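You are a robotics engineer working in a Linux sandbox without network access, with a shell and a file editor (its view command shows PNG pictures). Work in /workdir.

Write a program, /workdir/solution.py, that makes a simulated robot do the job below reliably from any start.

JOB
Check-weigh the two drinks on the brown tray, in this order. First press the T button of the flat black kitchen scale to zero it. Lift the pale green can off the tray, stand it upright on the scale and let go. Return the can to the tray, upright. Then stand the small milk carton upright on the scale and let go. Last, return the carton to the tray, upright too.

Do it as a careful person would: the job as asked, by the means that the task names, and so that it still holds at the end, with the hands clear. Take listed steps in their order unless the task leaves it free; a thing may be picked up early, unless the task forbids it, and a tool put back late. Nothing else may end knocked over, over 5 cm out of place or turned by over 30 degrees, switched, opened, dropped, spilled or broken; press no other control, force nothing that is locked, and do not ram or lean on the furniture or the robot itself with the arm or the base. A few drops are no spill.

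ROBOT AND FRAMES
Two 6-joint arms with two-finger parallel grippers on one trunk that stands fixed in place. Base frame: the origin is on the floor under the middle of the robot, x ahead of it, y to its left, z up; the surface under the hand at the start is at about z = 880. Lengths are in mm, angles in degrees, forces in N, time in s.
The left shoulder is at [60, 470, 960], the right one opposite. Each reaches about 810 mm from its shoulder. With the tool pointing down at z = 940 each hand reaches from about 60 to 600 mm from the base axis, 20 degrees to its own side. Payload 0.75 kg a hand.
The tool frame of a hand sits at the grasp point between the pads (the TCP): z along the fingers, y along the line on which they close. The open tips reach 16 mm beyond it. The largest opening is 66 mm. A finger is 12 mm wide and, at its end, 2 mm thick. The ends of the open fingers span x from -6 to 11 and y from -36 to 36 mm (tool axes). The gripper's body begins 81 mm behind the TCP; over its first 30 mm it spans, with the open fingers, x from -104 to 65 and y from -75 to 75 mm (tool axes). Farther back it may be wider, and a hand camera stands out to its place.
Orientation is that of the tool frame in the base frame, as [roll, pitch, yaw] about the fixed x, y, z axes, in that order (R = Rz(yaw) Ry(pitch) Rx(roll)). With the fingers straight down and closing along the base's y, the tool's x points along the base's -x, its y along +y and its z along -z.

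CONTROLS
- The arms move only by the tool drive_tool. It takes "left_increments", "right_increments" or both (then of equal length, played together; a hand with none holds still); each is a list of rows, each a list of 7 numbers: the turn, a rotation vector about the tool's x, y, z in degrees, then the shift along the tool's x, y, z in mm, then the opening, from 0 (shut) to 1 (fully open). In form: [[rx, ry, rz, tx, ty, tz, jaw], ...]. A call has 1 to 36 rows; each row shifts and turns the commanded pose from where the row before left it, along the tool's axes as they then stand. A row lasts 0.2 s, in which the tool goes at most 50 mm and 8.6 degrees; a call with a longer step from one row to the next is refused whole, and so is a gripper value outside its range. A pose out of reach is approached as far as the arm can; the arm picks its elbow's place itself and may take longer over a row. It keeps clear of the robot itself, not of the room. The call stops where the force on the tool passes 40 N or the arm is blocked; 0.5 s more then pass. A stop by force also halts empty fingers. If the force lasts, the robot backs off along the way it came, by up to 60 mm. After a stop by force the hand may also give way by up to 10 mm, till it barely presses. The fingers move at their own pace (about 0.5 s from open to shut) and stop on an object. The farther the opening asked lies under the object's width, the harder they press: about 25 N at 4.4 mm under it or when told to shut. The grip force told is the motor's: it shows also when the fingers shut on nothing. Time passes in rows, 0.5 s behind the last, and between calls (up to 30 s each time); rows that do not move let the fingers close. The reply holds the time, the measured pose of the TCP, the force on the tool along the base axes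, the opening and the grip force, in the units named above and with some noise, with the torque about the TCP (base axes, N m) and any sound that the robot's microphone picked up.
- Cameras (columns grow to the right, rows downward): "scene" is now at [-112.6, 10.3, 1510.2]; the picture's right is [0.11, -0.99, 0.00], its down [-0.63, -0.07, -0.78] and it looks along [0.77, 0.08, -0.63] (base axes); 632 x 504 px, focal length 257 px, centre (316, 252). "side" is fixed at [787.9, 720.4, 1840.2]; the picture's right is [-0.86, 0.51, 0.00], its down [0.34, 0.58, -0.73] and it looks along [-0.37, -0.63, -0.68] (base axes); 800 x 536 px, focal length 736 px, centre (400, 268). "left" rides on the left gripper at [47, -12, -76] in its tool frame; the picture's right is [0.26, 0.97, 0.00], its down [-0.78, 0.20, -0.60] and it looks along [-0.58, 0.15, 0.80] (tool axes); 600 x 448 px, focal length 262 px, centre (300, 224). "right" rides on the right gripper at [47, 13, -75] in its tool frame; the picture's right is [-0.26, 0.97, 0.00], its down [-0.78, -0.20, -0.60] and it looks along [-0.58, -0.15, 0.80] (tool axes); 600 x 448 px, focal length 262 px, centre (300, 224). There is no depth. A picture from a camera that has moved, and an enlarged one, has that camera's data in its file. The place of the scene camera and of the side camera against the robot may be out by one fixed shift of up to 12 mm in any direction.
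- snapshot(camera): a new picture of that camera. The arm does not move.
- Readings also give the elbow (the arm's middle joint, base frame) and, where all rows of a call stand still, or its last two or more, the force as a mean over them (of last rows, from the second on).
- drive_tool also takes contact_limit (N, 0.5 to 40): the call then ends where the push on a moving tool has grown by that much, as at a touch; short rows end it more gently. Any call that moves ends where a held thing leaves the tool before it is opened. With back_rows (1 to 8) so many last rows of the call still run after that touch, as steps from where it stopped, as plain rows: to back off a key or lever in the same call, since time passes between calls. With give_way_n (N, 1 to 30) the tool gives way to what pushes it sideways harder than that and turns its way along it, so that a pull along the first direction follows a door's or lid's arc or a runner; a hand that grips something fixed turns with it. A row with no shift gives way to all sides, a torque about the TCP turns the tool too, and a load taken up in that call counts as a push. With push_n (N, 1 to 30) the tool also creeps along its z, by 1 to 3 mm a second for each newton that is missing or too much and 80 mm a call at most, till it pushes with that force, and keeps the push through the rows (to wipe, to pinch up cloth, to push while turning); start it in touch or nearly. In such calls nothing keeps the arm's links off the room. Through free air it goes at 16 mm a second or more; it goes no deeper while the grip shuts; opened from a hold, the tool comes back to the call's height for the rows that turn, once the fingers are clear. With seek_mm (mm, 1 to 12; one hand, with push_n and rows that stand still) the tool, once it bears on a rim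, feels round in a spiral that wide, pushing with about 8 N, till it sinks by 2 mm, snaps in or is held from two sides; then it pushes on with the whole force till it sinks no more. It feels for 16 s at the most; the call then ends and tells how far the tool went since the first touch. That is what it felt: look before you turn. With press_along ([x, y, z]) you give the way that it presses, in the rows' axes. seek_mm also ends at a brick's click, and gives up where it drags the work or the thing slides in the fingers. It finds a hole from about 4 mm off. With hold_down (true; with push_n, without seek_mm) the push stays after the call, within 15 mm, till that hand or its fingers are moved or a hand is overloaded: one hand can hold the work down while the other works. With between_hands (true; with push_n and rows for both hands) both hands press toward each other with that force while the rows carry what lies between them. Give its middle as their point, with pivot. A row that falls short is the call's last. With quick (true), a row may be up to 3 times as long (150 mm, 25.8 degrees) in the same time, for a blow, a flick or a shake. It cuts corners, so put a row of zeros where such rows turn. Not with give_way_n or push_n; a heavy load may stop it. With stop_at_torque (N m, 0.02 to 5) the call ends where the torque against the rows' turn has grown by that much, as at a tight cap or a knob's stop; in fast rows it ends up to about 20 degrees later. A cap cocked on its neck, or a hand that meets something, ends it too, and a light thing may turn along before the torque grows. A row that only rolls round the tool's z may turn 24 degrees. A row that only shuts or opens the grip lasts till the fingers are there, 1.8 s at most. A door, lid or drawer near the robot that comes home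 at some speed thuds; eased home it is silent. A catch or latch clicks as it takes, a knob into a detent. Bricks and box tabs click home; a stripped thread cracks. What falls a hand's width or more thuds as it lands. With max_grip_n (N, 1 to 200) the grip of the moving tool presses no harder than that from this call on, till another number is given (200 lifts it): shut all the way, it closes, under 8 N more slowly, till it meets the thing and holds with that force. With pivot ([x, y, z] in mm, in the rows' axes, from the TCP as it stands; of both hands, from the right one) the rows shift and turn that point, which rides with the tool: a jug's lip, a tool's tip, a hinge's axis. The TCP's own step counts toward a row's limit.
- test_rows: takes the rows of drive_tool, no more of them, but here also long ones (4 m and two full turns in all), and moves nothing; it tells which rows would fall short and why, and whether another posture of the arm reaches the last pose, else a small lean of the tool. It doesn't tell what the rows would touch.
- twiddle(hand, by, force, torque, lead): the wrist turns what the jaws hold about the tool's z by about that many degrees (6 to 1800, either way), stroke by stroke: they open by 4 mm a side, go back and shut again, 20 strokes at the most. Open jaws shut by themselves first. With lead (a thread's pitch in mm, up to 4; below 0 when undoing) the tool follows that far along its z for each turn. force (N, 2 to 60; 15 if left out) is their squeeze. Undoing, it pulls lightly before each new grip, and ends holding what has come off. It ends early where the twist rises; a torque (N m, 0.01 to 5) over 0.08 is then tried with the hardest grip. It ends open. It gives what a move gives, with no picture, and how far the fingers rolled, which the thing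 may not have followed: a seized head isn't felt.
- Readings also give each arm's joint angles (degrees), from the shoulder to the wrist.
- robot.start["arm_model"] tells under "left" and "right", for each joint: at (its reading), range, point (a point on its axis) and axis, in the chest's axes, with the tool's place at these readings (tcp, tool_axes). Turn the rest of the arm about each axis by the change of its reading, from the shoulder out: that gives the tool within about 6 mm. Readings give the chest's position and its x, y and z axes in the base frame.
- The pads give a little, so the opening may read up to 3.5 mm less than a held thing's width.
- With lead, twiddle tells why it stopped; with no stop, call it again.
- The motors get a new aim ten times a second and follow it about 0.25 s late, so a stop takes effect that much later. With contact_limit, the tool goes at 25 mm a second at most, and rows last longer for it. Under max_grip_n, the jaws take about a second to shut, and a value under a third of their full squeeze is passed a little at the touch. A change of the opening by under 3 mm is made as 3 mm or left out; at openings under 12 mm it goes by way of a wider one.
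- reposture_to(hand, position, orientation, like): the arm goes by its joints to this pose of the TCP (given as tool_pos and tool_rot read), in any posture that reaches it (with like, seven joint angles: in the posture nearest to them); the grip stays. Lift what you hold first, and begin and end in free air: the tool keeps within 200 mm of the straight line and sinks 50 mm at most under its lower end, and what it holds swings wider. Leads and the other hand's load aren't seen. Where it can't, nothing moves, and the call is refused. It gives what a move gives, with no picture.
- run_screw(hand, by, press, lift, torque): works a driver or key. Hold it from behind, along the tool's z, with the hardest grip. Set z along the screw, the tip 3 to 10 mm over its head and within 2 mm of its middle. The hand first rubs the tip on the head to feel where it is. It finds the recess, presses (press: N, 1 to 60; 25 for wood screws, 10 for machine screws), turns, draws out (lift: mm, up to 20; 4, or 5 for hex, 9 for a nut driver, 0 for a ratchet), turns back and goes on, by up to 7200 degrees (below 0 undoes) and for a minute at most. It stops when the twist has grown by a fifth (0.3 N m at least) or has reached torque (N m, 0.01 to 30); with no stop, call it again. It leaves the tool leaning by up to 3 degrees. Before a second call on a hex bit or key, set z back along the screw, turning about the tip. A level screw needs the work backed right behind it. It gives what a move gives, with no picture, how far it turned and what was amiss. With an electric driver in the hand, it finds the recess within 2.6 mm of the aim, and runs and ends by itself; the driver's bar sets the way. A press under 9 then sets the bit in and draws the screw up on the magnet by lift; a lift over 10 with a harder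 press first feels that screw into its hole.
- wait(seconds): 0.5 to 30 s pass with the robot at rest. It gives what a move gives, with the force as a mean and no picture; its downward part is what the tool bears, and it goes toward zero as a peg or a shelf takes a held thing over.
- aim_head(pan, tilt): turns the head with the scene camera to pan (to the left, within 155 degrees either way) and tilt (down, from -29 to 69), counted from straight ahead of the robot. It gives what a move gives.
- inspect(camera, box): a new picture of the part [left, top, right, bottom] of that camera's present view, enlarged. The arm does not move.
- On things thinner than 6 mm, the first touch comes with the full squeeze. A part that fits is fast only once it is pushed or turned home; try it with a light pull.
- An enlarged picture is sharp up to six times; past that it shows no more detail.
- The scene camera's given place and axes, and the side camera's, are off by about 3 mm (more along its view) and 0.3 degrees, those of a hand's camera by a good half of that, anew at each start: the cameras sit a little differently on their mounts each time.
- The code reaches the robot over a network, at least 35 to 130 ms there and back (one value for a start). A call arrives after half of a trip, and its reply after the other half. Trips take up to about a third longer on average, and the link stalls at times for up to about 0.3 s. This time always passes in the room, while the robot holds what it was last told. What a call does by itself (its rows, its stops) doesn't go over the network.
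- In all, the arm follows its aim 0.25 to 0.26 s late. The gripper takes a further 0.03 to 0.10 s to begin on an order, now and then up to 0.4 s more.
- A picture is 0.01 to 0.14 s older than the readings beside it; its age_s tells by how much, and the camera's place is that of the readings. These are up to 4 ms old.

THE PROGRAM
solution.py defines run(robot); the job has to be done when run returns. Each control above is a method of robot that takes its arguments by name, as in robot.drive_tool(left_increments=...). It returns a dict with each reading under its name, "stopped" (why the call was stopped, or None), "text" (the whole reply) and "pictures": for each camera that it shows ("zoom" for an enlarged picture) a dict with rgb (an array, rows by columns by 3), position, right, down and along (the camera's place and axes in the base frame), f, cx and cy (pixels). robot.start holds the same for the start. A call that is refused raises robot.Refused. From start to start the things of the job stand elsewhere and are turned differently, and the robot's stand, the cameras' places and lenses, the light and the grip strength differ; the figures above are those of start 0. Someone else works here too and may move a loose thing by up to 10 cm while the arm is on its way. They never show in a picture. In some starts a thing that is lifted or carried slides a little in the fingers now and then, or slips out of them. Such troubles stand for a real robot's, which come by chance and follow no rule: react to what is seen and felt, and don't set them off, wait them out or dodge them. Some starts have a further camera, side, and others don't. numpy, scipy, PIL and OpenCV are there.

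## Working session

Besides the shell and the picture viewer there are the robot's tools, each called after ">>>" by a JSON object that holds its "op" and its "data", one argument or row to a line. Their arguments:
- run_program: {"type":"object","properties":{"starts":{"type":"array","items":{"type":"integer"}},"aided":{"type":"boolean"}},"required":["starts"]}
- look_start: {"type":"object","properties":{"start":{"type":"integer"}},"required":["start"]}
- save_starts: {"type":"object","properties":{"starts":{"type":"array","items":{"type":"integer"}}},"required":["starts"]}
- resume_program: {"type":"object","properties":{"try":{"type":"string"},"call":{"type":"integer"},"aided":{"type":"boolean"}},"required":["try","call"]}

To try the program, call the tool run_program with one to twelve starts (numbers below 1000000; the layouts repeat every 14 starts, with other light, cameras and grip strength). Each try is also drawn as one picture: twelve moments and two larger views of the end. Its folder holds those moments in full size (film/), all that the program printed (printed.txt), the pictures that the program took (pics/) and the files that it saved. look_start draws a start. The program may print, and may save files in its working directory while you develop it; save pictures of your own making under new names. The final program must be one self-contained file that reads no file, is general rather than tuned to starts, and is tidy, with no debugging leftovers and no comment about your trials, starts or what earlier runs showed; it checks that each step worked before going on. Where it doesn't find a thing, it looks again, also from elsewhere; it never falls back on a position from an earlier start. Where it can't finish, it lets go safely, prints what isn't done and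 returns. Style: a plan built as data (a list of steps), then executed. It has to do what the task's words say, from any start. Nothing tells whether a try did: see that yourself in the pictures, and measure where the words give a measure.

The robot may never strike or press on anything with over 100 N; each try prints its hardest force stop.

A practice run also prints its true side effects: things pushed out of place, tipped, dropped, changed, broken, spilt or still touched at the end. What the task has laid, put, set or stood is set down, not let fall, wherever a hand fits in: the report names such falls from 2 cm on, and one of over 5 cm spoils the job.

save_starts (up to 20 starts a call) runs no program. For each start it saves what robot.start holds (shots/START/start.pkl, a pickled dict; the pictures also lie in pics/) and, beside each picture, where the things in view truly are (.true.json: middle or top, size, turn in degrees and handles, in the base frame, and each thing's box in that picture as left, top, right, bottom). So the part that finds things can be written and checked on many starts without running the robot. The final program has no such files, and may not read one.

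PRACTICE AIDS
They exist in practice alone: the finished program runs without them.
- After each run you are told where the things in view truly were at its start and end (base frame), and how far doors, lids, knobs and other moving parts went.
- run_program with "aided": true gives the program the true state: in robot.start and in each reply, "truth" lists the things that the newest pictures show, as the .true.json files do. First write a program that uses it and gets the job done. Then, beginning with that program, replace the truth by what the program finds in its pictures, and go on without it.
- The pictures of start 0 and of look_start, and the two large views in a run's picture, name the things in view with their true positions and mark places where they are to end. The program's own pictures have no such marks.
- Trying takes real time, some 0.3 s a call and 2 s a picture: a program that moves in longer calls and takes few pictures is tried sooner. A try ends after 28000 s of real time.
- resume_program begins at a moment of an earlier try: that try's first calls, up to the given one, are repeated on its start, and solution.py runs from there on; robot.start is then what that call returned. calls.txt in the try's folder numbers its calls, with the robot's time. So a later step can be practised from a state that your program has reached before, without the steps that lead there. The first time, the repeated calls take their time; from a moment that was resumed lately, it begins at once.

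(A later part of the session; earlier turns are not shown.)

View /workdir/runs/042_start306/film.png

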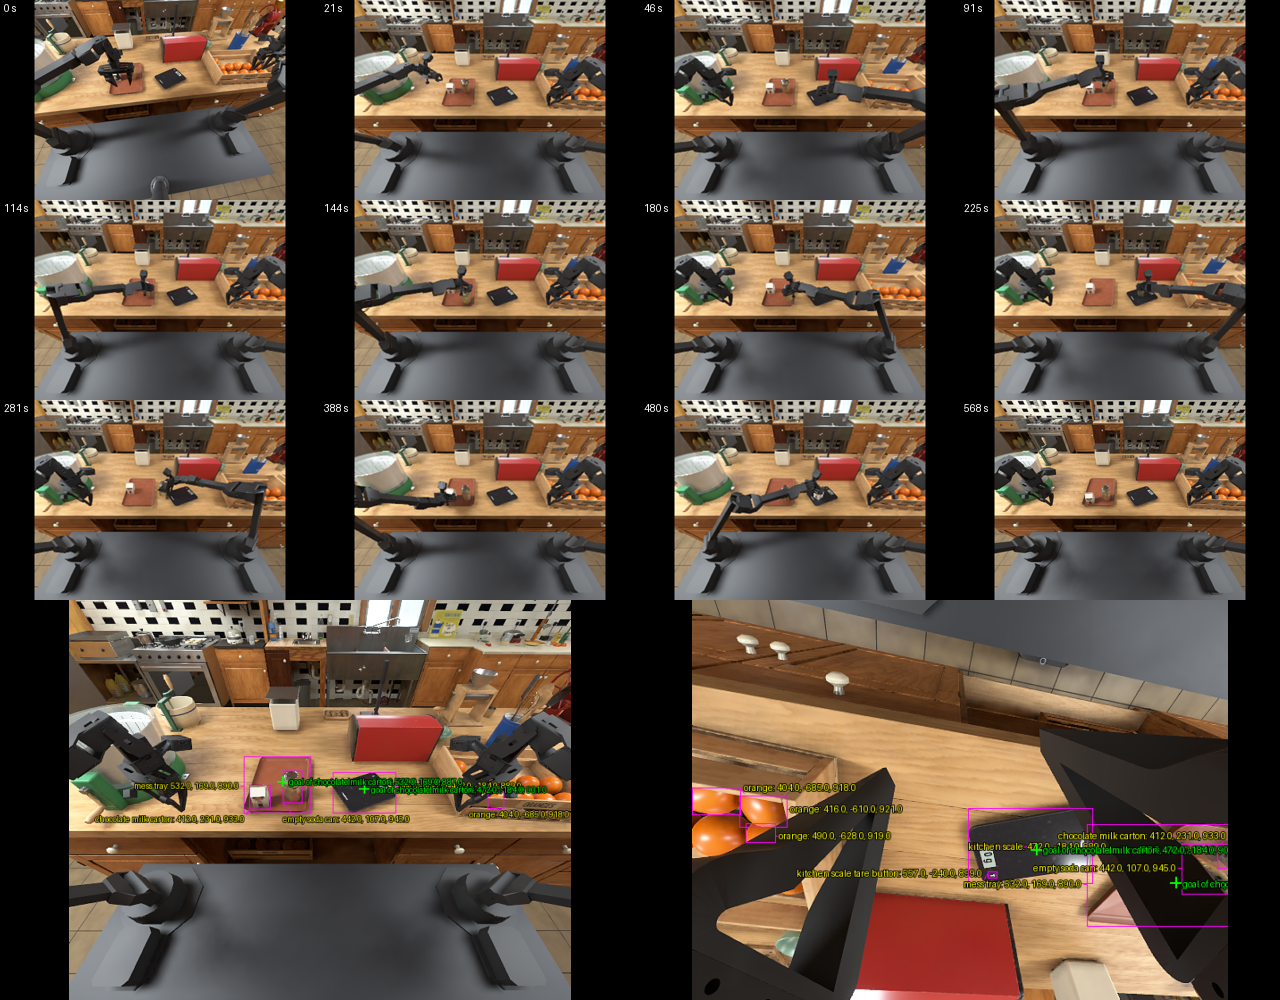

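```bash
cd /workdir && sed -n 420,900p solution.py
```

```text
                      arc([0, 0, 16.2], 33, facing, half - 5, 0.7)]
            for side in (level(facing - half), level(facing + half)):
                parts.append(line(33 * side + 14 * UP, 33 * side + 103 * UP))
        return joined(parts)


class Carton:
    """At no turn its fin runs along y."""
    name = "carton"
    radius, height, weight = 40.0, 98.0, 2.4
    symmetry = 180
    pinch_depth = 14.0
    pinch_heights = [62, 68], [44, 51]          # by the hand's tilt; the hand's camera has to clear the tray's rim
    mark = np.array([0.0, 0.0, 70.0])
    half, eaves, ridge = 28.2, 66.3, 89.4
    hull = np.concatenate([box_corners(half, half, 0, eaves), box_corners(1, half, ridge, height)])

    @classmethod
    def distance(cls, points):
        beyond = np.abs(points) - [cls.half, cls.half, cls.height]
        over_roof = (np.abs(points) - [cls.half, 0, cls.eaves]) @ unit(np.array([cls.height - cls.eaves, 0, cls.half]))
        return np.maximum(np.linalg.norm(np.maximum(beyond, 0), axis=-1), over_roof)

    @classmethod
    def edges(cls, eye):
        a, e, r, h = cls.half, cls.eaves, cls.ridge, cls.height
        wall = {s: s * eye[0] > a + 3 for s in (1, -1)}
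        gable = {s: s * eye[1] > a + 3 for s in (1, -1)}
        roof = {s: (s * eye[0] - a) * (r - e) + (eye[2] - e) * a > 0 for s in (1, -1)}
        parts = [line([0, -a, h - 0.3], [0, a, h - 0.3])]
        for s in (1, -1):
            parts.append(line([0, s * a, r], [0, s * a, h]))
            if wall[s]:
                parts.append(line([s * a, -a, 0], [s * a, a, 0], 0.6))
            if wall[s] or roof[s]:
                parts.append(line([s * a, -a, e], [s * a, a, e]))
            if roof[s] and s * eye[0] > 20:
                parts.append(line([s, -a, r], [s, a, r], 0.5))
            if gable[s]:
                parts += [line([-a, s * a, 0], [a, s * a, 0], 0.6), line([-a, s * a, e], [a, s * a, e], 0.6)]
            for t in (1, -1):
                if wall[s] or gable[t]:
                    parts.append(line([s * a, t * a, 0], [s * a, t * a, e], 0.4 if wall[s] and gable[t] else 1.0))
                if gable[t] or roof[s] and (s * eye[0] > -10 or t * eye[1] > 0):
                    parts.append(line([s * a, t * a, e], [s, t * a, r]))
        return joined(parts)


class Scale:
    """Its display lies at the -y end, with the T button beside it."""
    name = "scale"
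    half_x, half_y, height = 85.0, 110.0, 18.0
    symmetry = 360
    button, display = np.array([55.0, -86.0, 21.0]), np.array([0.0, -86.5, 18.3])
    top, mark = height, button / 2 + [0, 0, 9]
    hull = box_corners(half_x - 6, half_y - 6, 10, height)

    @classmethod
    def edges(cls, eye):
        rim = rounded_outline(cls.half_x, cls.half_y, 20, eye, 12.0, cls.height - 0.5, 6)
        corners = [cls.display + [x * 30.5, y * 12.2, 0] for x, y in ((1, 1), (-1, 1), (-1, -1), (1, -1))]
        display = [line(a, b, pitch=4) for a, b in zip(corners, corners[1:] + corners[:1])]
        return joined([rim, *display, arc(cls.button, 9, weight=0.5)])


class Tray:
    name = "tray"
    half_x, half_y, height, top = 175.0, 125.0, 20.0, 4.0
    symmetry = 180
    hull = box_corners(half_x - 8, half_y - 8, top, height)

    @classmethod
    def edges(cls, eye):
        return rounded_outline(cls.half_x + 0.5, cls.half_y + 0.5, 25, eye, 17.0, cls.height - 0.5, 8)


def finger_outline(side, width):
    """Root, tip, tip and root corner of one finger as its hand's camera sees it, in the tool frame."""
    corners = np.array([[19.9, 24.4, -40.0], [8.3, 0.0, 17.0], [-2.6, 0.7, 19.0], [-23.9, 6.5, -40.0]])
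    return (corners + [0, width / 2, 0]) * [1, side, 1]


# ---------------------------------------------------------------- pictures

COLOUR_GAIN = 3.0           # edges between hues count for more than edges between shades

Fit = namedtuple("Fit", "pose score seen")


class View:
    """A picture with its camera. Parts of it that are known to be hidden count for nothing."""

    def __init__(self, picture):
        self.rgb = np.ascontiguousarray(picture["rgb"][..., :3])
        self.eye = np.asarray(picture["position"], float)
        self.axes = np.array([picture["right"], picture["down"], picture["along"]], float)
        self.f, self.centre = picture["f"], np.array([picture["cx"], picture["cy"]])
        self.free = np.ones(self.rgb.shape[:2], np.float32)
        self._fields = {}

    def move(self, frame):
        """Take the camera's place as given in this frame, and go over to the frame that this one is given in."""
        self.eye, self.axes = frame.p + frame.R @ self.eye, self.axes @ frame.R.T

    def project(self, points):
        v = (points - self.eye) @ self.axes.T
        return self.centre + self.f * v[..., :2] / np.maximum(v[..., 2:], 1.0)

    def mm_per_pixel(self, point):
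        return max((point - self.eye) @ self.axes[2], 20.0) / self.f

    def outline(self, points, grow=0):
        """Mask of the convex hull of these points."""
        mask = np.zeros(self.free.shape, np.uint8)
        hull = cv2.convexHull(np.clip(self.project(points) - 0.5, -9000, 9000).round().astype(np.int32))
        cv2.fillConvexPoly(mask, hull, 1)
        if grow:
            cv2.polylines(mask, [hull], True, 1, 2 * int(grow))
        return mask > 0

    def hide(self, points, grow=4):
        self.free[self.outline(points, grow)] = 0

    @staticmethod
    def sample(image, pixels):
        flat = pixels.reshape(-1, 2).astype(np.float32) - 0.5
        rows = np.pad(flat, ((0, -len(flat) % 1024), (0, 0))).reshape(-1, 1024, 2)
        values = cv2.remap(image, rows, None, cv2.INTER_LINEAR, borderValue=0)
        return values.reshape(-1, *image.shape[2:])[:len(flat)].reshape(*pixels.shape[:-1], *image.shape[2:])

    def field(self, blur):
        """Direction of the edge at each pixel, as a doubled angle; its length is near 1 at any clear edge."""
        blur = 2 ** (round(2 * math.log2(max(blur, 0.7))) / 2)
        if blur not in self._fields:
            if not self._fields:
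                image = cv2.GaussianBlur(np.log(self.rgb.astype(np.float32) + 25), (0, 0), 1.0)
                image += COLOUR_GAIN * cv2.GaussianBlur(image - image.mean(2, keepdims=True), (0, 0), 0.8)
                gx, gy = cv2.Sobel(image, -1, 1, 0, scale=1 / 8), cv2.Sobel(image, -1, 0, 1, scale=1 / 8)
                xx, yy, xy = (gx * gx).sum(2), (gy * gy).sum(2), (gx * gy).sum(2)
                size = np.sqrt(xx + yy) + 1e-6
                self._fields[0] = np.dstack([xx - yy, 2 * xy]) / (size * (size + 0.05))[..., None]
            self._fields[blur] = cv2.GaussianBlur(self._fields[0], (0, 0), blur) * math.hypot(1, blur / 1.6)
        return self._fields[blur]

    def normals(self, points, ways):
        """Where these edge points appear, and the direction across each edge."""
        pixels = self.project(points)
        along = self.project(points + 0.1 * ways) - pixels + 1e-9
        return pixels, unit(along[..., ::-1] * [1, -1])

    def agreement(self, pixels, normals, blur):
        nx, ny = normals[..., 0], normals[..., 1]
        field = self.sample(self.field(blur), pixels)
        match = field[..., 0] * (nx * nx - ny * ny) + field[..., 1] * 2 * nx * ny
        return np.tanh(match) * self.sample(self.free, pixels)


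def placed(edges_of, pose, view):
    edges = edges_of(pose.R.T @ (view.eye - pose.p))
    return Edges(edges.points @ pose.R.T + pose.p, edges.ways @ pose.R.T, edges.weights)


def hull_of(shape, pose):
    return shape.hull @ pose.R.T + pose.p


def gap(points, drink, pose):
    """Distance from the nearest of these points to a drink."""
    return drink.distance((points - pose.p) @ pose.R).min()


def grid(*axes):
    """All points of a lattice; each axis is given as (half extent, step)."""
    return np.array(list(itertools.product(*(np.arange(-(h // s) * s, h + 1e-6, s) for h, s in axes))))


def shift_scores(view, edges_of, pose, shifts, blur_mm, least_seen=0.35):
    """How well the edges agree with the picture for each shift of the pose."""
    edges = placed(edges_of, pose, view)
    every = max(1, round(len(edges.points) / 160))
    points, ways, weights = (column[::every] for column in edges)
    normals = view.normals(points, ways)[1]
    pixels = view.project((points + shifts[:, None]).astype(np.float32))
    agreement = view.agreement(pixels, normals, blur_mm / view.mm_per_pixel(points.mean(0)))
    return agreement @ weights / np.maximum(view.sample(view.free, pixels) @ weights, least_seen * weights.sum())


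def refine(view, edges_of, pose, slack, reach_mm=5.0):
    """Pull the edges onto the picture's. Slack is how far the pose may be out: three shifts and three turns."""
    first, slack = pose, np.maximum(slack, 1e-3)
    scale = view.mm_per_pixel(placed(edges_of, pose, view).points.mean(0))
    for reach in np.geomspace(max(reach_mm / scale, 3.0), 2.5, 8):
        edges = placed(edges_of, pose, view)
        pivot = edges.points.mean(0)
        pixels, normals = view.normals(edges.points, edges.ways)
        offsets = np.linspace(-reach, reach, 25)
        across = view.agreement(pixels[:, None] + offsets[:, None] * normals[:, None], normals[:, None], reach / 5)
        across = np.maximum(across, 0) * (1 - 0.5 * (offsets / reach) ** 2)
        best = across.argmax(1)
        strength, miss = across.max(1), offsets[best]
        moves = [np.tile(axis, (len(pixels), 1)) for axis in np.eye(3)]
        moves += [np.cross(np.radians(axis), edges.points - pivot) for axis in np.eye(3)]
        slopes = np.stack([np.sum((view.project(edges.points + 0.1 * m) - pixels) * normals, 1) * 10 for m in moves], 1)
        drift = np.r_[pivot - (first.p + first.R @ pose.R.T @ (pivot - pose.p)), turn_of(pose.R @ first.R.T)]
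        step = np.zeros(6)
        for _ in range(4):
            weights = edges.weights * strength ** 2 / (1 + ((miss - slopes @ step) / (0.3 * reach)) ** 2) ** 2
            weights = weights / (1 + reach / 3)
            step = np.linalg.solve(slopes.T @ (slopes * weights[:, None]) + np.diag(slack ** -2.0),
                                   slopes.T @ (weights * miss) - drift / slack ** 2)
        R = turn(step[3:])
        pose = Pose(pivot + step[:3] + R @ (pose.p - pivot), R @ pose.R)
    return judged(view, edges_of, pose)


def judged(view, edges_of, pose):
    """The pose with the agreement of its edges, and the share of them that is in view."""
    edges = placed(edges_of, pose, view)
    pixels, normals = view.normals(edges.points, edges.ways)
    seen = view.sample(view.free, pixels) @ edges.weights
    blur = max(1.0, 0.4 / view.mm_per_pixel(edges.points.mean(0)))
    score = view.agreement(pixels, normals, blur) @ edges.weights / max(seen, 1e-6)
    return Fit(pose, score, seen / edges.weights.sum())


def search(view, edges_of, guesses, shifts, slack, blur_mm, tries=4):
    """Best fit near any of the guessed poses, shifted by any of the shifts."""
    scores = np.array([shift_scores(view, edges_of, guess, shifts, blur_mm) for guess in guesses])
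    fits = []
    for _ in range(tries):
        which, where = np.unravel_index(scores.argmax(), scores.shape)
        fits.append(refine(view, edges_of, shifted(guesses[which], shifts[where]), slack, 2.5 * blur_mm))
        scores[:, np.linalg.norm(shifts - shifts[where], axis=1) < 4 * blur_mm] = -1
    return max(fits, key=lambda fit: fit.score * min(1.0, fit.seen / 0.35))


def finger_edges(width):
    def edges(_):
        outlines = [finger_outline(side, width) for side in (1, -1)]
        return joined([line(a, b, pitch=pitch) for outline in outlines
                       for a, b, pitch in zip(outline, outline[1:], (2.0, 0.7, 2.0))])
    return edges


def mount_error(picture, tool, width):
    """Where the hand's camera truly sits against the fingers: a shift in the tool frame, and its score."""
    fit = search(View(picture), finger_edges(width), [tool], grid((5, 1), (5, 1), (6, 1.5)) @ tool.R.T,
                 [5, 5, 5, 0, 0, 0], 0.6, tries=2)
    return tool.R.T @ (tool.p - fit.pose.p), fit.score


def hide_fingers(view, width):
    for side in (1, -1):
        outline = finger_outline(side, width)
        roots = outline[[0, 3]] + 0.25 * (outline[[0, 3]] - outline[[1, 2]])
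        view.hide(np.concatenate([outline, roots, roots + [0, 40 * side, 0]]))


def expected_fit(pose):
    """A stand-in for the last fit of a drink that has only just been gripped."""
    return Fit(pose, 1.0, 0.5)


def in_fingers(view, drink, last):
    """How a held drink sits, in the tool frame. It may have slid and swung round the pinch since the last fit."""
    pinch, up = np.array([0.0, 0.0, drink.pinch_depth]), last.pose.R[:, 2]
    outward = np.cross([0, 1, 0], up)

    def settled(pose, reach):
        return refine(view, drink.edges, pose, [4, 1.5, 4, 2, 4, 2], reach)

    def possible(pose):
        return gap(view.eye, drink, pose) > 12

    def merit(fit):
        """Edges that leave the picture count against a fit; so does any move, and an upward one most."""
        moves = hull_of(drink, fit.pose) - hull_of(drink, last.pose)
        doubt = 0.02 * (fit is not stayed) + 0.002 * np.linalg.norm(moves, axis=1).mean()
        return fit.score * min(1.0, fit.seen / last.seen) - doubt - 0.01 * max(0.0, (moves @ up).mean() - 1)

    stayed = judged(view, drink.edges, last.pose)
    fits = [stayed, settled(last.pose, 2.0), settled(last.pose, 3.5)]
    if stayed.score < last.score - 0.04:
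        swings = [turn([0, angle, 0]) for angle in range(-30, 31, 2)]
        guesses = [Pose(pinch + R @ (last.pose.p - pinch) + out * outward, R @ last.pose.R)
                   for R in swings for out in range(-15, 16, 5)]
        guesses = list(filter(possible, guesses))
        shifts = np.array([out * outward - down * up for out in range(-2, 3) for down in range(-6, 41)])
        scores = np.array([shift_scores(view, drink.edges, guess, shifts, 0.6, last.seen) for guess in guesses])
        axes = np.array([[guess.p, guess.p + drink.height * guess.R[:, 2]] for guess in guesses])
        ends = axes[:, None] + shifts[:, None]
        scores -= 0.002 * np.linalg.norm(ends - [last.pose.p, last.pose.p + drink.height * up], axis=-1).mean(-1)
        for _ in range(10):
            which, where = np.unravel_index(scores.argmax(), scores.shape)
            fits.append(settled(shifted(guesses[which], shifts[where]), 1.5))
            scores[np.linalg.norm(ends - ends[which, where], axis=-1).max(-1) < 5] = -1
    return max((fit for fit in fits if fit is stayed or possible(fit.pose)), key=merit)
# ---------------------------------------------------------------- grips and paths

# The room between a hand and a drink that it passes, and the reach from shoulder to wrist: as a rule, and at a pinch.
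# The straighter the arm, the more force is read from its joints' friction, till that alone stops it.
Margins = namedtuple("Margins", "gap reach")
MARGINS = [Margins(14.0, 586.0), Margins(14.0, 598.0), Margins(5.0, 598.0)]
TIGHTEST = MARGINS[-1]

SPARE_REACH = 6.0           # where a drink is set down, so that the same hand can take it again
CARRY_LIFT = 13.0           # a carried drink's foot over the tray's rim or floor: one that slips does not fall far
STRETCH = 20.0              # of a carry, between two looks at the drink
LOAD_GAP = 14.0             # between a carried drink and the other

# The outside of the open hand and the wrist, in the tool frame: two edges of each finger, and points all over.
FINGERS = [np.array([[[9, 36, 17], [15, 46, -12], [21, 58, -42], [26, 68, -62]],
                     [[-4, 36, 17], [-14, 40, -12], [-25, 46, -42], [-25, 60, -62]]]) * [1.0, side, 1.0]
           for side in (1, -1)]
HAND = np.concatenate([
    *(np.linspace(a, b, 4) for finger in FINGERS for edge in finger for a, b in zip(edge, edge[1:])),
    list(itertools.product((-40, 0, 20, 38), range(-75, 76, 15), (-81, -96, -111))),
    list(itertools.product((45, 62), (-22, 0, 22), (-66, -92))),
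    list(itertools.product((-35, 35), (-35, 0, 35), range(-230, -120, 20)))])

Grip = namedtuple("Grip", "hand azimuth tilt")
Spot = namedtuple("Spot", "p azimuth")              # where a drink's foot is, and which way the hand then points
Leg = namedtuple("Leg", "grip route cost")          # one pick, carry and set-down


def grasp_pose(shape, foot, azimuth, tilt):
    R = pointing(azimuth, tilt)
    return Pose(foot + np.interp(tilt, *shape.pinch_heights) * UP - R @ [1, 0, shape.pinch_depth], R)


def hover_pose(shape, foot, azimuth, tilt):
    """Straight over the grasp, with the fingertips and the hand's camera above the drink."""
    grasp = grasp_pose(shape, foot, azimuth, tilt)
    tips, camera = (grasp.p[2] + grasp.R[2] @ point for point in ([9, 0, 17], [47, 0, -75]))
    top = foot[2] + shape.height
    return shifted(grasp, max(top + (-2 if shape is Can else 7) - tips, top + 12 - camera) * UP)


def look_pose(shape, foot, azimuth, tilt):
    """Farther back, where the hand's camera has the whole drink in view and the hand is high over both drinks."""
    R = pointing(azimuth, min(tilt, 50))
    return Pose(foot + (shape.height + 8) * UP - (105 if shape is Can else 130) * R[:, 2], R)


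def posture_cost(arm, pose, reach=TIGHTEST.reach):
    """Infinite for a pose that the arm cannot take with ease; otherwise higher the nearer it is to that."""
    chain, pose = arm.chain, shifted(pose, -arm.bearings.shift)
    stretch = chain.stretch(pose)
    if stretch > reach or chain.arm_joints(pose)[1] > chain.range[1, 1] - 4:
        return math.inf
    bend, roll = chain.wrist_angles(pose)
    if bend < 14 or abs(roll) > 120:
        return math.inf
    straight = 0.6 * max(0, stretch - 575) + 3 * max(0, stretch - MARGINS[0].reach)
    return straight + 1.5 * max(0, 26 - bend) + 0.3 * max(0, abs(roll) - 75)


def crowding(room):
    return max(0, 45 - room) + 2 * max(0, 20 - room)


def shunning(grip, failed):
    """The cost of being like grips that have failed."""
    like = [old for old in failed if old.hand == grip.hand and abs(wrap(old.azimuth - grip.azimuth)) < 10]
    return sum(25 if old.tilt == grip.tilt else 10 for old in like)


def other_than(drink):
    return Carton if drink is Can else Can


def inside(shape, pose, point):
    """How far a point lies inside the outline of the tray or the scale; below zero outside."""
    local = (point - pose.p) @ pose.R
    return np.minimum(shape.half_x - np.abs(local[..., 0]), shape.half_y - np.abs(local[..., 1]))


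def spread(points, distance, avoided, key):
    """A choice of these points that lie apart from each other and from the avoided one, in the key's order."""
    chosen = [avoided]
    for point in sorted((point for point, _ in points), key=key):
        if all(apart(point, other) > distance for other in chosen):
            chosen.append(point)
    return chosen[1:]


def landing(pose, leg):
    """The pose of a drink after a carry."""
    return Pose(leg.route[-1].p, turn((leg.route[-1].azimuth - leg.grip.azimuth) * UP) @ pose.R)


class Planner:
    """Chooses the hand, the grip and a low route round the other drink."""

    def __init__(self, arms, places, shape, margins, failed=()):
        self.arms, self.shape, self.margins, self.failed = arms, shape, margins, failed
        self.tray, self.scale, self.own, self.other = (places[key] for key in (Tray, Scale, shape, other_than(shape)))

    def radial(self, hand, point):
        return heading(point - self.arms[hand].chain.shoulder)

    def room(self, points):
        return gap(points, other_than(self.shape), self.other)

    def load_room(self, foot):
        """Room round the carried drink. One that stands close to the other only has to draw away from it."""
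        spared = 25 + self.shape.radius - self.room(self.own.p) - 0.5 * apart(foot, self.own.p)
        return self.room(foot) - self.shape.radius + max(0.0, spared)

    def pose_cost(self, hand, pose, foot=None):
        """Infinite for a pose out of reach or too near something; otherwise higher the less room there is."""
        cost = posture_cost(self.arms[hand], pose, self.margins.reach)
        if cost == math.inf:
            return cost
        points = HAND @ pose.R.T + pose.p
        room = self.room(points)
        if foot is not None:
            room = min(room, self.load_room(foot) + self.margins.gap - LOAD_GAP)
        if room < self.margins.gap or points[:, 2].min() < self.tray.p[2] + Tray.height + 9:
            return math.inf
        return cost + crowding(room)

    def spot_cost(self, hand, spot, tilt):
        """Cost of taking or leaving the drink at a spot."""
        worst = 0.0
        for pose_at in (hover_pose, grasp_pose, look_pose):
            worst = max(worst, self.pose_cost(hand, pose_at(self.shape, *spot, tilt)))
            if worst == math.inf:
                break
        return worst + 0.25 * abs(wrap(spot.azimuth - self.radial(hand, spot.p)))

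    def azimuths(self, hand, point, turned=None):
        """Ways that the hand may point at a drink; a carton that stands so turned is taken across its walls."""
        radial = self.radial(hand, point)
        if turned is None or self.shape is Can:
            return [radial + off for off in (0, -12, 12, -24, 24, -38, 38)]
        offs = wrap(turned + np.arange(4) * 90 - radial)
        return [radial + off for off in offs if abs(off) < 65]

    def scale_points(self):
        """Points on the scale's plate clear of its display and button, each with a cost."""
        for x, y in itertools.product((0, -14, 14, -28, 28), (8, -8, 24, -24, 40)):
            yield self.scale.p + self.scale.R @ [x, y, Scale.height], 0.02 * (x * x + (y - 5) ** 2)

    def tray_points(self, wanted):
        """Free points on the tray's floor, each with a cost that grows with its distance from the wanted one."""
        local = [(wanted - self.tray.p) @ self.tray.R + [x, y, 0] for x, y in ((0, 0), *grid((15, 15), (15, 15)))]
        for x, y, _ in local + [(x, y, 0) for x, y in grid((116, 29), (66, 22))]:
            point = self.tray.p + self.tray.R @ [x, y, Tray.top]
            if inside(Tray, self.tray, point) >= 58 and apart(point, self.other.p) > 104:
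                yield point, 0.3 * np.linalg.norm((point - wanted)[:2])

    def ends(self, hand, tilt, points, turned=None):
        """Good spots among these points, as (cost, spot): for each way of pointing, the best two that lie apart.

        Turned is told for a drink that stands there; a spot to leave one on has to spare some reach.
        """
        spare = SPARE_REACH if turned is None else 0.0
        shoulder, reach = self.arms[hand].chain.shoulder, self.margins.reach + 230 * math.sin(math.radians(tilt))
        ways = {}
        near = [(point, cost) for point, cost in points if apart(point, shoulder) < reach]
        for point, cost in sorted(near, key=lambda pair: pair[1]):
            for way, azimuth in enumerate(self.azimuths(hand, point, turned)):
                kept = ways.setdefault(way, [])
                if len(kept) < 4 or cost + 10 < kept[0][0]:
                    farther = point + spare * level(self.radial(hand, point))
                    total = cost + self.spot_cost(hand, Spot(farther, azimuth), tilt)
                    if total < math.inf:
                        ways[way] = sorted(kept + [(total, Spot(point, azimuth))], key=lambda pair: pair[0])
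        found = []
        for best, *others in filter(None, ways.values()):
            found += [best] + [pair for pair in others if apart(pair[1].p, best[1].p) > 25][:1]
        return sorted(found, key=lambda pair: pair[0])

    def along(self, hand, start, vias, end):
        """Spots at carrying height from start to end; the hand's angle to the arm changes evenly."""
        corners = np.array([p[:2] for p in (start.p, *vias, end.p)])
        lengths = np.linalg.norm(np.diff(corners, axis=0), axis=1) + 1e-6
        ends = np.r_[0, np.cumsum(lengths)]
        marks = np.unique([mark for a, b in zip(ends, ends[1:])
                           for mark in np.linspace(a, b, math.ceil((b - a) / STRETCH) + 1)])
```

```bash
cd /workdir && sed -n 900,1280p solution.py
```

```text
                           for mark in np.linspace(a, b, math.ceil((b - a) / STRETCH) + 1)])
        offs = [wrap(spot.azimuth - self.radial(hand, spot.p)) for spot in (start, end)]
        points = np.stack([np.interp(marks, ends, column) for column in corners.T] + [0 * marks], 1)
        dips = np.clip(inside(Tray, self.tray, points) - self.shape.radius - 18, 0, Tray.height - Tray.top)
        points[:, 2] = WORKTOP + Tray.height + CARRY_LIFT - dips
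        return [Spot(p, self.radial(hand, p) + np.interp(mark, ends[[0, -1]], offs)) for p, mark in zip(points, marks)]

    def route(self, grip, start, end):
        """The best route between two spots, as (cost, spots)."""
        detours = [[self.other.p + radius * level(angle)] for radius in (105, 135, 170) for angle in range(0, 360, 30)]
        best = (math.inf, None)
        for vias in [[]] + detours:
            spots = self.along(grip.hand, start, vias, end)
            feet = np.array([spot.p for spot in spots])
            cost = 0.1 * np.linalg.norm(np.diff(feet, axis=0), axis=1).sum()
            depths = np.maximum(inside(Tray, self.tray, feet), inside(Scale, self.scale, feet))
            cost += 0.3 * max(0, -depths.min()) + 2 * np.sum(np.abs(depths) < self.shape.radius)    # few edges below
            worst = 0.0
            for spot in spots:
                if cost + worst >= best[0]:
                    break
                here = self.pose_cost(grip.hand, grasp_pose(self.shape, *spot, grip.tilt), spot.p)
                cost, worst = cost + 0.5 * here / len(spots), max(worst, 0.7 * here)
            if cost + worst < best[0]:
                best = (cost + worst, spots + [end])
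        return best

    def leg(self, pose, points):
        """The best single carry of the drink from its pose to one of the points, or None."""
        options = []
        for hand, tilt in itertools.product(self.arms, (40, 48, 55, 62, 68) + ((74,) if self.shape is Can else ())):
            starts = self.ends(hand, tilt, [(pose.p, 0.0)], heading(pose.R[:, 0]))
            ends = self.ends(hand, tilt, points) if starts else []
            for (a, start), (b, end) in itertools.product(starts, ends):
                grip = Grip(hand, start.azimuth, tilt)
                options.append((a + b + 0.6 * abs(tilt - 48) + shunning(grip, self.failed), grip, start, end))
        legs = []
        for cost, grip, start, end in sorted(options, key=lambda option: option[0])[:150]:
            more, route = self.route(grip, start, end)
            if route:
                legs.append(Leg(grip, route, cost + more))
            if len(legs) == 4:
                break
        return min(legs, key=lambda leg: leg.cost, default=None)

    def points_on(self, base, wanted):
        return list(self.scale_points() if base is Scale else self.tray_points(wanted))

    def points_near(self, near):
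        return [(point, apart(point, near)) for point, _ in (*self.tray_points(near), *self.scale_points())]

    def onward(self, grip, start, points):
        """The best route to one of the points for a drink that is already in the hand, or None."""
        routes = [(cost + more, route) for cost, end in self.ends(grip.hand, grip.tilt, points)
                  for more, route in [self.route(grip, start, end)] if route]
        return min(routes, key=lambda pair: pair[0], default=(0, None))[1]

    def relay(self, points):
        """The first of two carries, by way of another spot, where one hand cannot reach both ends."""
        best = (math.inf, None)
        for stop in spread(self.points_near(self.tray.p), 40, self.own.p, key=lambda point: apart(point, self.scale.p)):
            first = self.leg(self.own, [(stop, 0.0)])
            if first and first.cost < best[0]:
                second = self.leg(landing(self.own, first), points)
                if second and first.cost + second.cost < best[0]:
                    best = (first.cost + second.cost, first)
        return best[1]

    def toward(self, base, home):
        """The next carry on the way to the scale, or to a point on the tray; None if there is no way."""
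        points = self.points_on(base, home)
        return self.leg(self.own, points) or self.relay(points)

    def asides(self):
        """Carries that only take the drink elsewhere on the tray, the farthest from the other drink first."""
        stops = spread(self.tray_points(self.tray.p), 55, self.own.p, key=lambda point: -apart(point, self.other.p))
        return filter(None, (self.leg(self.own, [(stop, 0.0)]) for stop in stops))


def next_carry(arms, places, drink, base, home, failed):
    """Which drink to carry next, and its leg. The other drink goes first only where it is in the way."""
    def toward(places):
        legs = (Planner(arms, places, drink, margins, failed).toward(base, home) for margins in MARGINS)
        return next(filter(None, legs), None)

    leg, other = toward(places), other_than(drink)
    if leg:
        return drink, leg
    for margins in MARGINS:
        for leg in Planner(arms, places, other, margins, failed).asides():
            if toward({**places, other: landing(places[other], leg)}):
                return other, leg
    raise Trouble(f"no hand can bring the {drink.name} to the {base.name}")


# ---------------------------------------------------------------- the room

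WORKTOP = 880.0
WORK_AREA = np.array([480.0, 0.0, WORKTOP]), 250.0, 450.0       # middle and half extents of what the arms reach
HEAD_POSES = [(0, 48), (12, 42), (-12, 54)]
BASES, DRINKS = (Tray, Scale), (Carton, Can)
GOOD_SCORE = {Tray: 0.48, Scale: 0.55, Carton: 0.51, Can: 0.47}


def good(shape, fit, seen):
    return fit.score >= GOOD_SCORE[shape] and fit.seen >= seen


def turned_poses(pose, angles):
    return [Pose(pose.p, turn(angle * UP) @ pose.R) for angle in angles]


def level_slack(shape):
    return [30, 30, 12 if shape in BASES else 0, 0, 0, 10 if shape.symmetry else 0]


def grounded(view, pose, height):
    """The pose, slid along the line of sight till its foot is at this height."""
    ray = pose.p - view.eye
    return shifted(pose, ray * (height - pose.p[2]) / ray[2])


def arm_parts(arm):
    """Convex parts of an arm, generously, for hiding it in a picture."""
    tool = arm.pose
    in_tool = [*(finger.reshape(-1, 3) for finger in FINGERS), box_corners(72, 82, -125, -60),
               box_corners(45, 45, -210, -110), box_corners(55, 45, -170, -60) - [65, 0, 0]]
    joints = arm.chain.wrist(tool), np.array(arm.reading("elbow")), arm.chain.shoulder
    limbs = [np.concatenate([end + box_corners(42, 42, -42, 42) for end in ends]) for ends in zip(joints, joints[1:])]
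    return [part @ tool.R.T + tool.p for part in in_tool] + limbs


class Room:
    """Where the tray, the scale and the drinks are, as the head's camera sees them."""

    def __init__(self, link, arms):
        self.link, self.arms = link, arms
        self.places, self.whole = {}, None

    def aim(self, pan, tilt):
        self.link.call("aim_head", pan=pan, tilt=tilt)
        self.whole = View(self.link.picture("scene"))

    def close_up(self, frame, half_x, half_y, height=100.0):
        """An enlarged picture of a box that stands on this frame."""
        pixels = self.whole.project(box_corners(half_x, half_y, 0, height) @ frame.R.T + frame.p)
        size = np.array(self.whole.rgb.shape[1::-1])
        low = np.clip(pixels.min(0), 0, size - 40)
        box = [int(v) for v in (*low, *np.clip(pixels.max(0), low + 40, size))]
        view = View(self.link.call("inspect", camera="scene", box=box)["pictures"]["zoom"])
        for arm in self.arms.values():
            for part in arm_parts(arm):
                view.hide(part, grow=8)
        return view

    def support(self, point):
        """The base under a point, or None for the bare worktop."""
        return next((base for base in BASES if inside(base, self.places[base], point) > 0), None)

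    def level(self, point):
        """Height of the surface under a point."""
        base = self.support(point)
        return WORKTOP + (base.top if base else 0.0)

    def stands_on(self, drink, base):
        return inside(base, self.places[base], self.places[drink].p) > 30

    def track_base(self, base, hidden=()):
        """Look for a base round its last place; returns the picture if it was found."""
        place = self.places[base]
        view = self.close_up(place, base.half_x + 20, base.half_y + 20, 110)
        for points in hidden:
            view.hide(points, grow=8)
        stayed = refine(view, base.edges, place, level_slack(base), 3)
        for radius, step, angles, score in ((30, 3, (-3, 0, 3), GOOD_SCORE[base]), (110, 5, range(-30, 31, 5), 0.42)):
            fit = search(view, base.edges, turned_poses(place, angles), grid((radius, step), (radius, step), (0, 1)),
                         level_slack(base), 0.65 * step)
            if stayed.score > fit.score - 0.05:
                fit = stayed
            if fit.score >= score and fit.seen >= 0.33:
                self.places[base] = grounded(view, fit.pose, WORKTOP)
                return view
        return None

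    def find_base(self, base):
        """Find a base wherever it is; returns a close picture of it, or None."""
        before = self.places.get(base)
        view = before and self.track_base(base)
        if view and apart(before.p, self.places[base].p) < 20:
            return view
        middle, half_x, half_y = WORK_AREA
        area = Pose(middle, np.eye(3))
        view = self.close_up(area, half_x, half_y)
        fit = search(view, base.edges, turned_poses(area, range(0, base.symmetry, 10)),
                     grid((half_x - 30, 8), (half_y - 30, 8), (0, 1)), level_slack(base), 5)
        if not good(base, fit, 0.5):
            return None
        self.places[base] = grounded(view, fit.pose, WORKTOP)
        return self.track_base(base)

    def spot_drink(self, drink, view, frame, half_x, half_y, seen=0.35):
        """Look for an upright drink on the level of a frame and within a box round it."""
        shifts = grid((half_x, 4), (half_y, 4), (0, 1)) @ frame.R.T
        fit = search(view, drink.edges, turned_poses(frame, range(0, drink.symmetry or 1, 12)), shifts,
                     level_slack(drink), 2)
        if fit.score > GOOD_SCORE[drink] - 0.1:
            pose = grounded(view, fit.pose, self.level(fit.pose.p))
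            fit = refine(view, drink.edges, pose, level_slack(drink), 3)
        if not good(drink, fit, seen):
            return False
        self.places[drink] = fit.pose
        return True

    def spot_on_base(self, drink, base, view, seen=0.35):
        floor = shifted(self.places[base], base.top * UP)
        return self.spot_drink(drink, view, floor, base.half_x, base.half_y, seen)

    def spot_on_worktop(self, drink):
        middle, half_x, half_y = WORK_AREA
        for y, x in itertools.product((0, -1, 1), (-1, 1)):
            tile, extent = Pose(middle + [x * half_x / 2, y * half_y / 1.5, 0], np.eye(3)), (half_x / 2, half_y / 3)
            if self.spot_drink(drink, self.close_up(tile, extent[0] + 30, extent[1] + 30), tile, *extent, seen=0.5):
                return True
        return False

    def spot_by_hand(self, drink):
        """Look over each part of the bases with the camera of the nearer hand."""
        for base, x in ((Tray, -85), (Tray, 85), (Scale, 0)):
            floor = compose(self.places[base], Pose(np.array([x, 0, base.top]), np.eye(3)))
            hand = min(self.arms.values(), key=lambda hand: apart(floor.p, hand.chain.shoulder))
            view = hand.overlook(floor.p)
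            if view and self.spot_drink(drink, view, floor, 90, base.half_y, seen=0.5):
                return True
        return False

    def missing(self):
        """Find everything afresh; returns the first thing that was not found, or None."""
        views, lost = {}, list(DRINKS)
        for base in BASES:
            views[base] = self.find_base(base)
            if not views[base]:
                return base
        for drink in (Carton, Can, Carton):         # the can may hide a part of the carton
            last = self.support(self.places[drink].p) if drink in self.places else Tray
            bases = sorted(BASES, key=lambda base: base is not last)
            if drink in lost and any(self.spot_on_base(drink, base, views[base]) for base in bases):
                lost.remove(drink)
                for view in views.values():
                    view.hide(hull_of(drink, self.places[drink]))
        return next((drink for drink in lost if not (self.spot_on_worktop(drink) or self.spot_by_hand(drink))), None)

    def survey(self):
        """Find everything, with the head turned another way each time that fails."""
        for attempt, head in enumerate(HEAD_POSES):
            if attempt or not self.whole:
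                self.aim(*head)
            lost = self.missing()
            if not lost:
                return
        raise Trouble(f"the {lost.name} cannot be found" + (" standing upright" if lost in DRINKS else ""))

    def glance(self, held, at):
        """Look past a drink in the hand; tells whether anything else has been moved."""
        before = dict(self.places)
        other = other_than(held)
        load = hull_of(held, at)
        views = {base: self.track_base(base, [load]) for base in BASES}
        if views[Tray]:
            self.spot_on_base(other, Tray, views[Tray], seen=0.5)
        return any(np.abs(hull_of(shape, self.places[shape]).mean(0) - hull_of(shape, before[shape]).mean(0)).max() > 10
                   for shape in (*BASES, other))


# ---------------------------------------------------------------- the hands

FINGERTIP = np.array([4.0, 0.0, 19.0])      # the point of the shut fingers that is aimed at a button
HAND_BACK = np.array([-104.0, 0.0, -81.0])  # the point of the hand that juts out farthest over the fingers
GRIP_FORCE = {Can: 9, Carton: 14}
HELD_WIDTH = {Can: (53.0, 64.5), Carton: (48.0, 61.0)}
LIGHT_TOUCH, FIRM_TOUCH = 3.5, 10.0
SIGHT_SCORE = {Scale: 0.5, Carton: 0.42, Can: 0.44}
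DIM_SCORE, CLEAR_SCORE = 0.27, 0.4          # of a drink in the fingers
ATTEMPTS = 8


class Hand(Arm):
    """An arm with its camera and its gripper."""

    def __init__(self, link, hand):
        super().__init__(link, hand)
        side = np.sign(self.chain.shoulder[1])
        self.rest = Pose(self.chain.shoulder + [150, -100 * side, 160], pointing(-25 * side, 0))
        self.mount = mount_error(link.reading["pictures"][hand], self.read, self.width)[0]

    def park(self):
        if np.linalg.norm(self.pose.p - self.rest.p) > 30:
            self.travel(self.rest)
        if not self.command_known:
            self.reset_command()

    def inner_view(self):
        """A new picture of the hand's camera, placed in the tool frame."""
        view = View(self.link.picture(self.hand))
        view.move(shifted(relative(self.read, ORIGIN), self.mount))
        return view

    def view(self):
        """A new picture of what lies beyond the fingers, placed in the room."""
        view = self.inner_view()
        hide_fingers(view, self.width)
        view.move(self.pose)
        return view

    def overlook(self, point):
        """Go and take a picture of what stands round a point, and come back; None if that is out of reach."""
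        for tilt in (15, 30, 45):
            R = pointing(heading(point - self.chain.shoulder), tilt)
            pose = Pose(point + 50 * UP - R @ [-55, 0, 240], R)
            if posture_cost(self, pose) < 10:
                self.travel(pose)
                view = self.view()
                self.park()
                return view
        return None

    def sight(self, shape, expected, radius, known=None):
        """Where the hand's camera sees a thing near its expected pose. Its known place corrects the bearings."""
        step, coarse = radius / 9, radius > 15
        guesses = turned_poses(expected, (-5, 0, 5) if shape.symmetry and coarse else (0,))
        fit = search(self.view(), shape.edges, guesses, grid((radius, step), (radius, step), (0.7 * radius, step)),
                     [20, 20, 20, 3, 3, 6 if shape.symmetry else 0], max(1.0, step / 2), tries=6)
        if fit.score < SIGHT_SCORE[shape] or fit.seen < (0.25 if coarse else 0.12):
            raise Setback(f"the {self.hand} hand does not see the {shape.name} where it was")
        mark = Pose(shape.mark, np.eye(3))
        from_hand = relative(self.pose, compose(fit.pose, mark))
        if known:
            self.bearings.add(self.read, compose(self.read, from_hand), compose(known, mark), shape is not Can)
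        seen = compose(self.pose, from_hand)
        R = turn(heading(seen.R[:, 0]) * UP)
        return Pose(seen.p - R @ shape.mark, R)

    def trim(self, target):
        """Bring the fingers in line with the target across their closing direction, by the waist alone."""
        for _ in range(3):
            miss = (target.p - self.pose.p) @ target.R[:, 1]
            if abs(miss) < 1.0:
                break
            lever = np.cross(UP, self.read.p - self.chain.shoulder) @ target.R[:, 1]
            change = math.degrees(miss / lever) * self.chain.waist_sense
            self.drive([self.chain.offset(self.command, [change, 0, 0])] * 3)

    @property
    def lowest(self):
        return self.pose.p[2] + (HAND @ self.pose.R[2]).min()

    @property
    def pinches(self):
        return self.jaw < 1 and self.width > 40 and self.reading("finger_force") > 2

    def grip(self, drink):
        self.set_jaws(0.5, GRIP_FORCE[drink], rows=7)
        low, high = HELD_WIDTH[drink]
        if not low <= self.width <= high:
            raise Setback(f"the fingers did not close on the {drink.name}")
        self.load = drink.weight

    def let_go(self):
        """Open fully. The gripper ignores an order to open by under 3 mm, so then it squeezes first."""
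        self.load = 0.0
        for _ in range(3):
            if 62 < self.width < FULL_OPENING - 1 and self.jaw < 1:
                self.set_jaws(0.0)
            self.set_jaws(1.0, rows=4)
            if self.width >= FULL_OPENING - 1:
                return
            self.set_jaws(0.0)
        raise Trouble(f"the {self.hand} gripper does not open")

    def feel_down(self, height):
        """Sink in small steps till a touch is felt, which is expected with the tool at this height.
```

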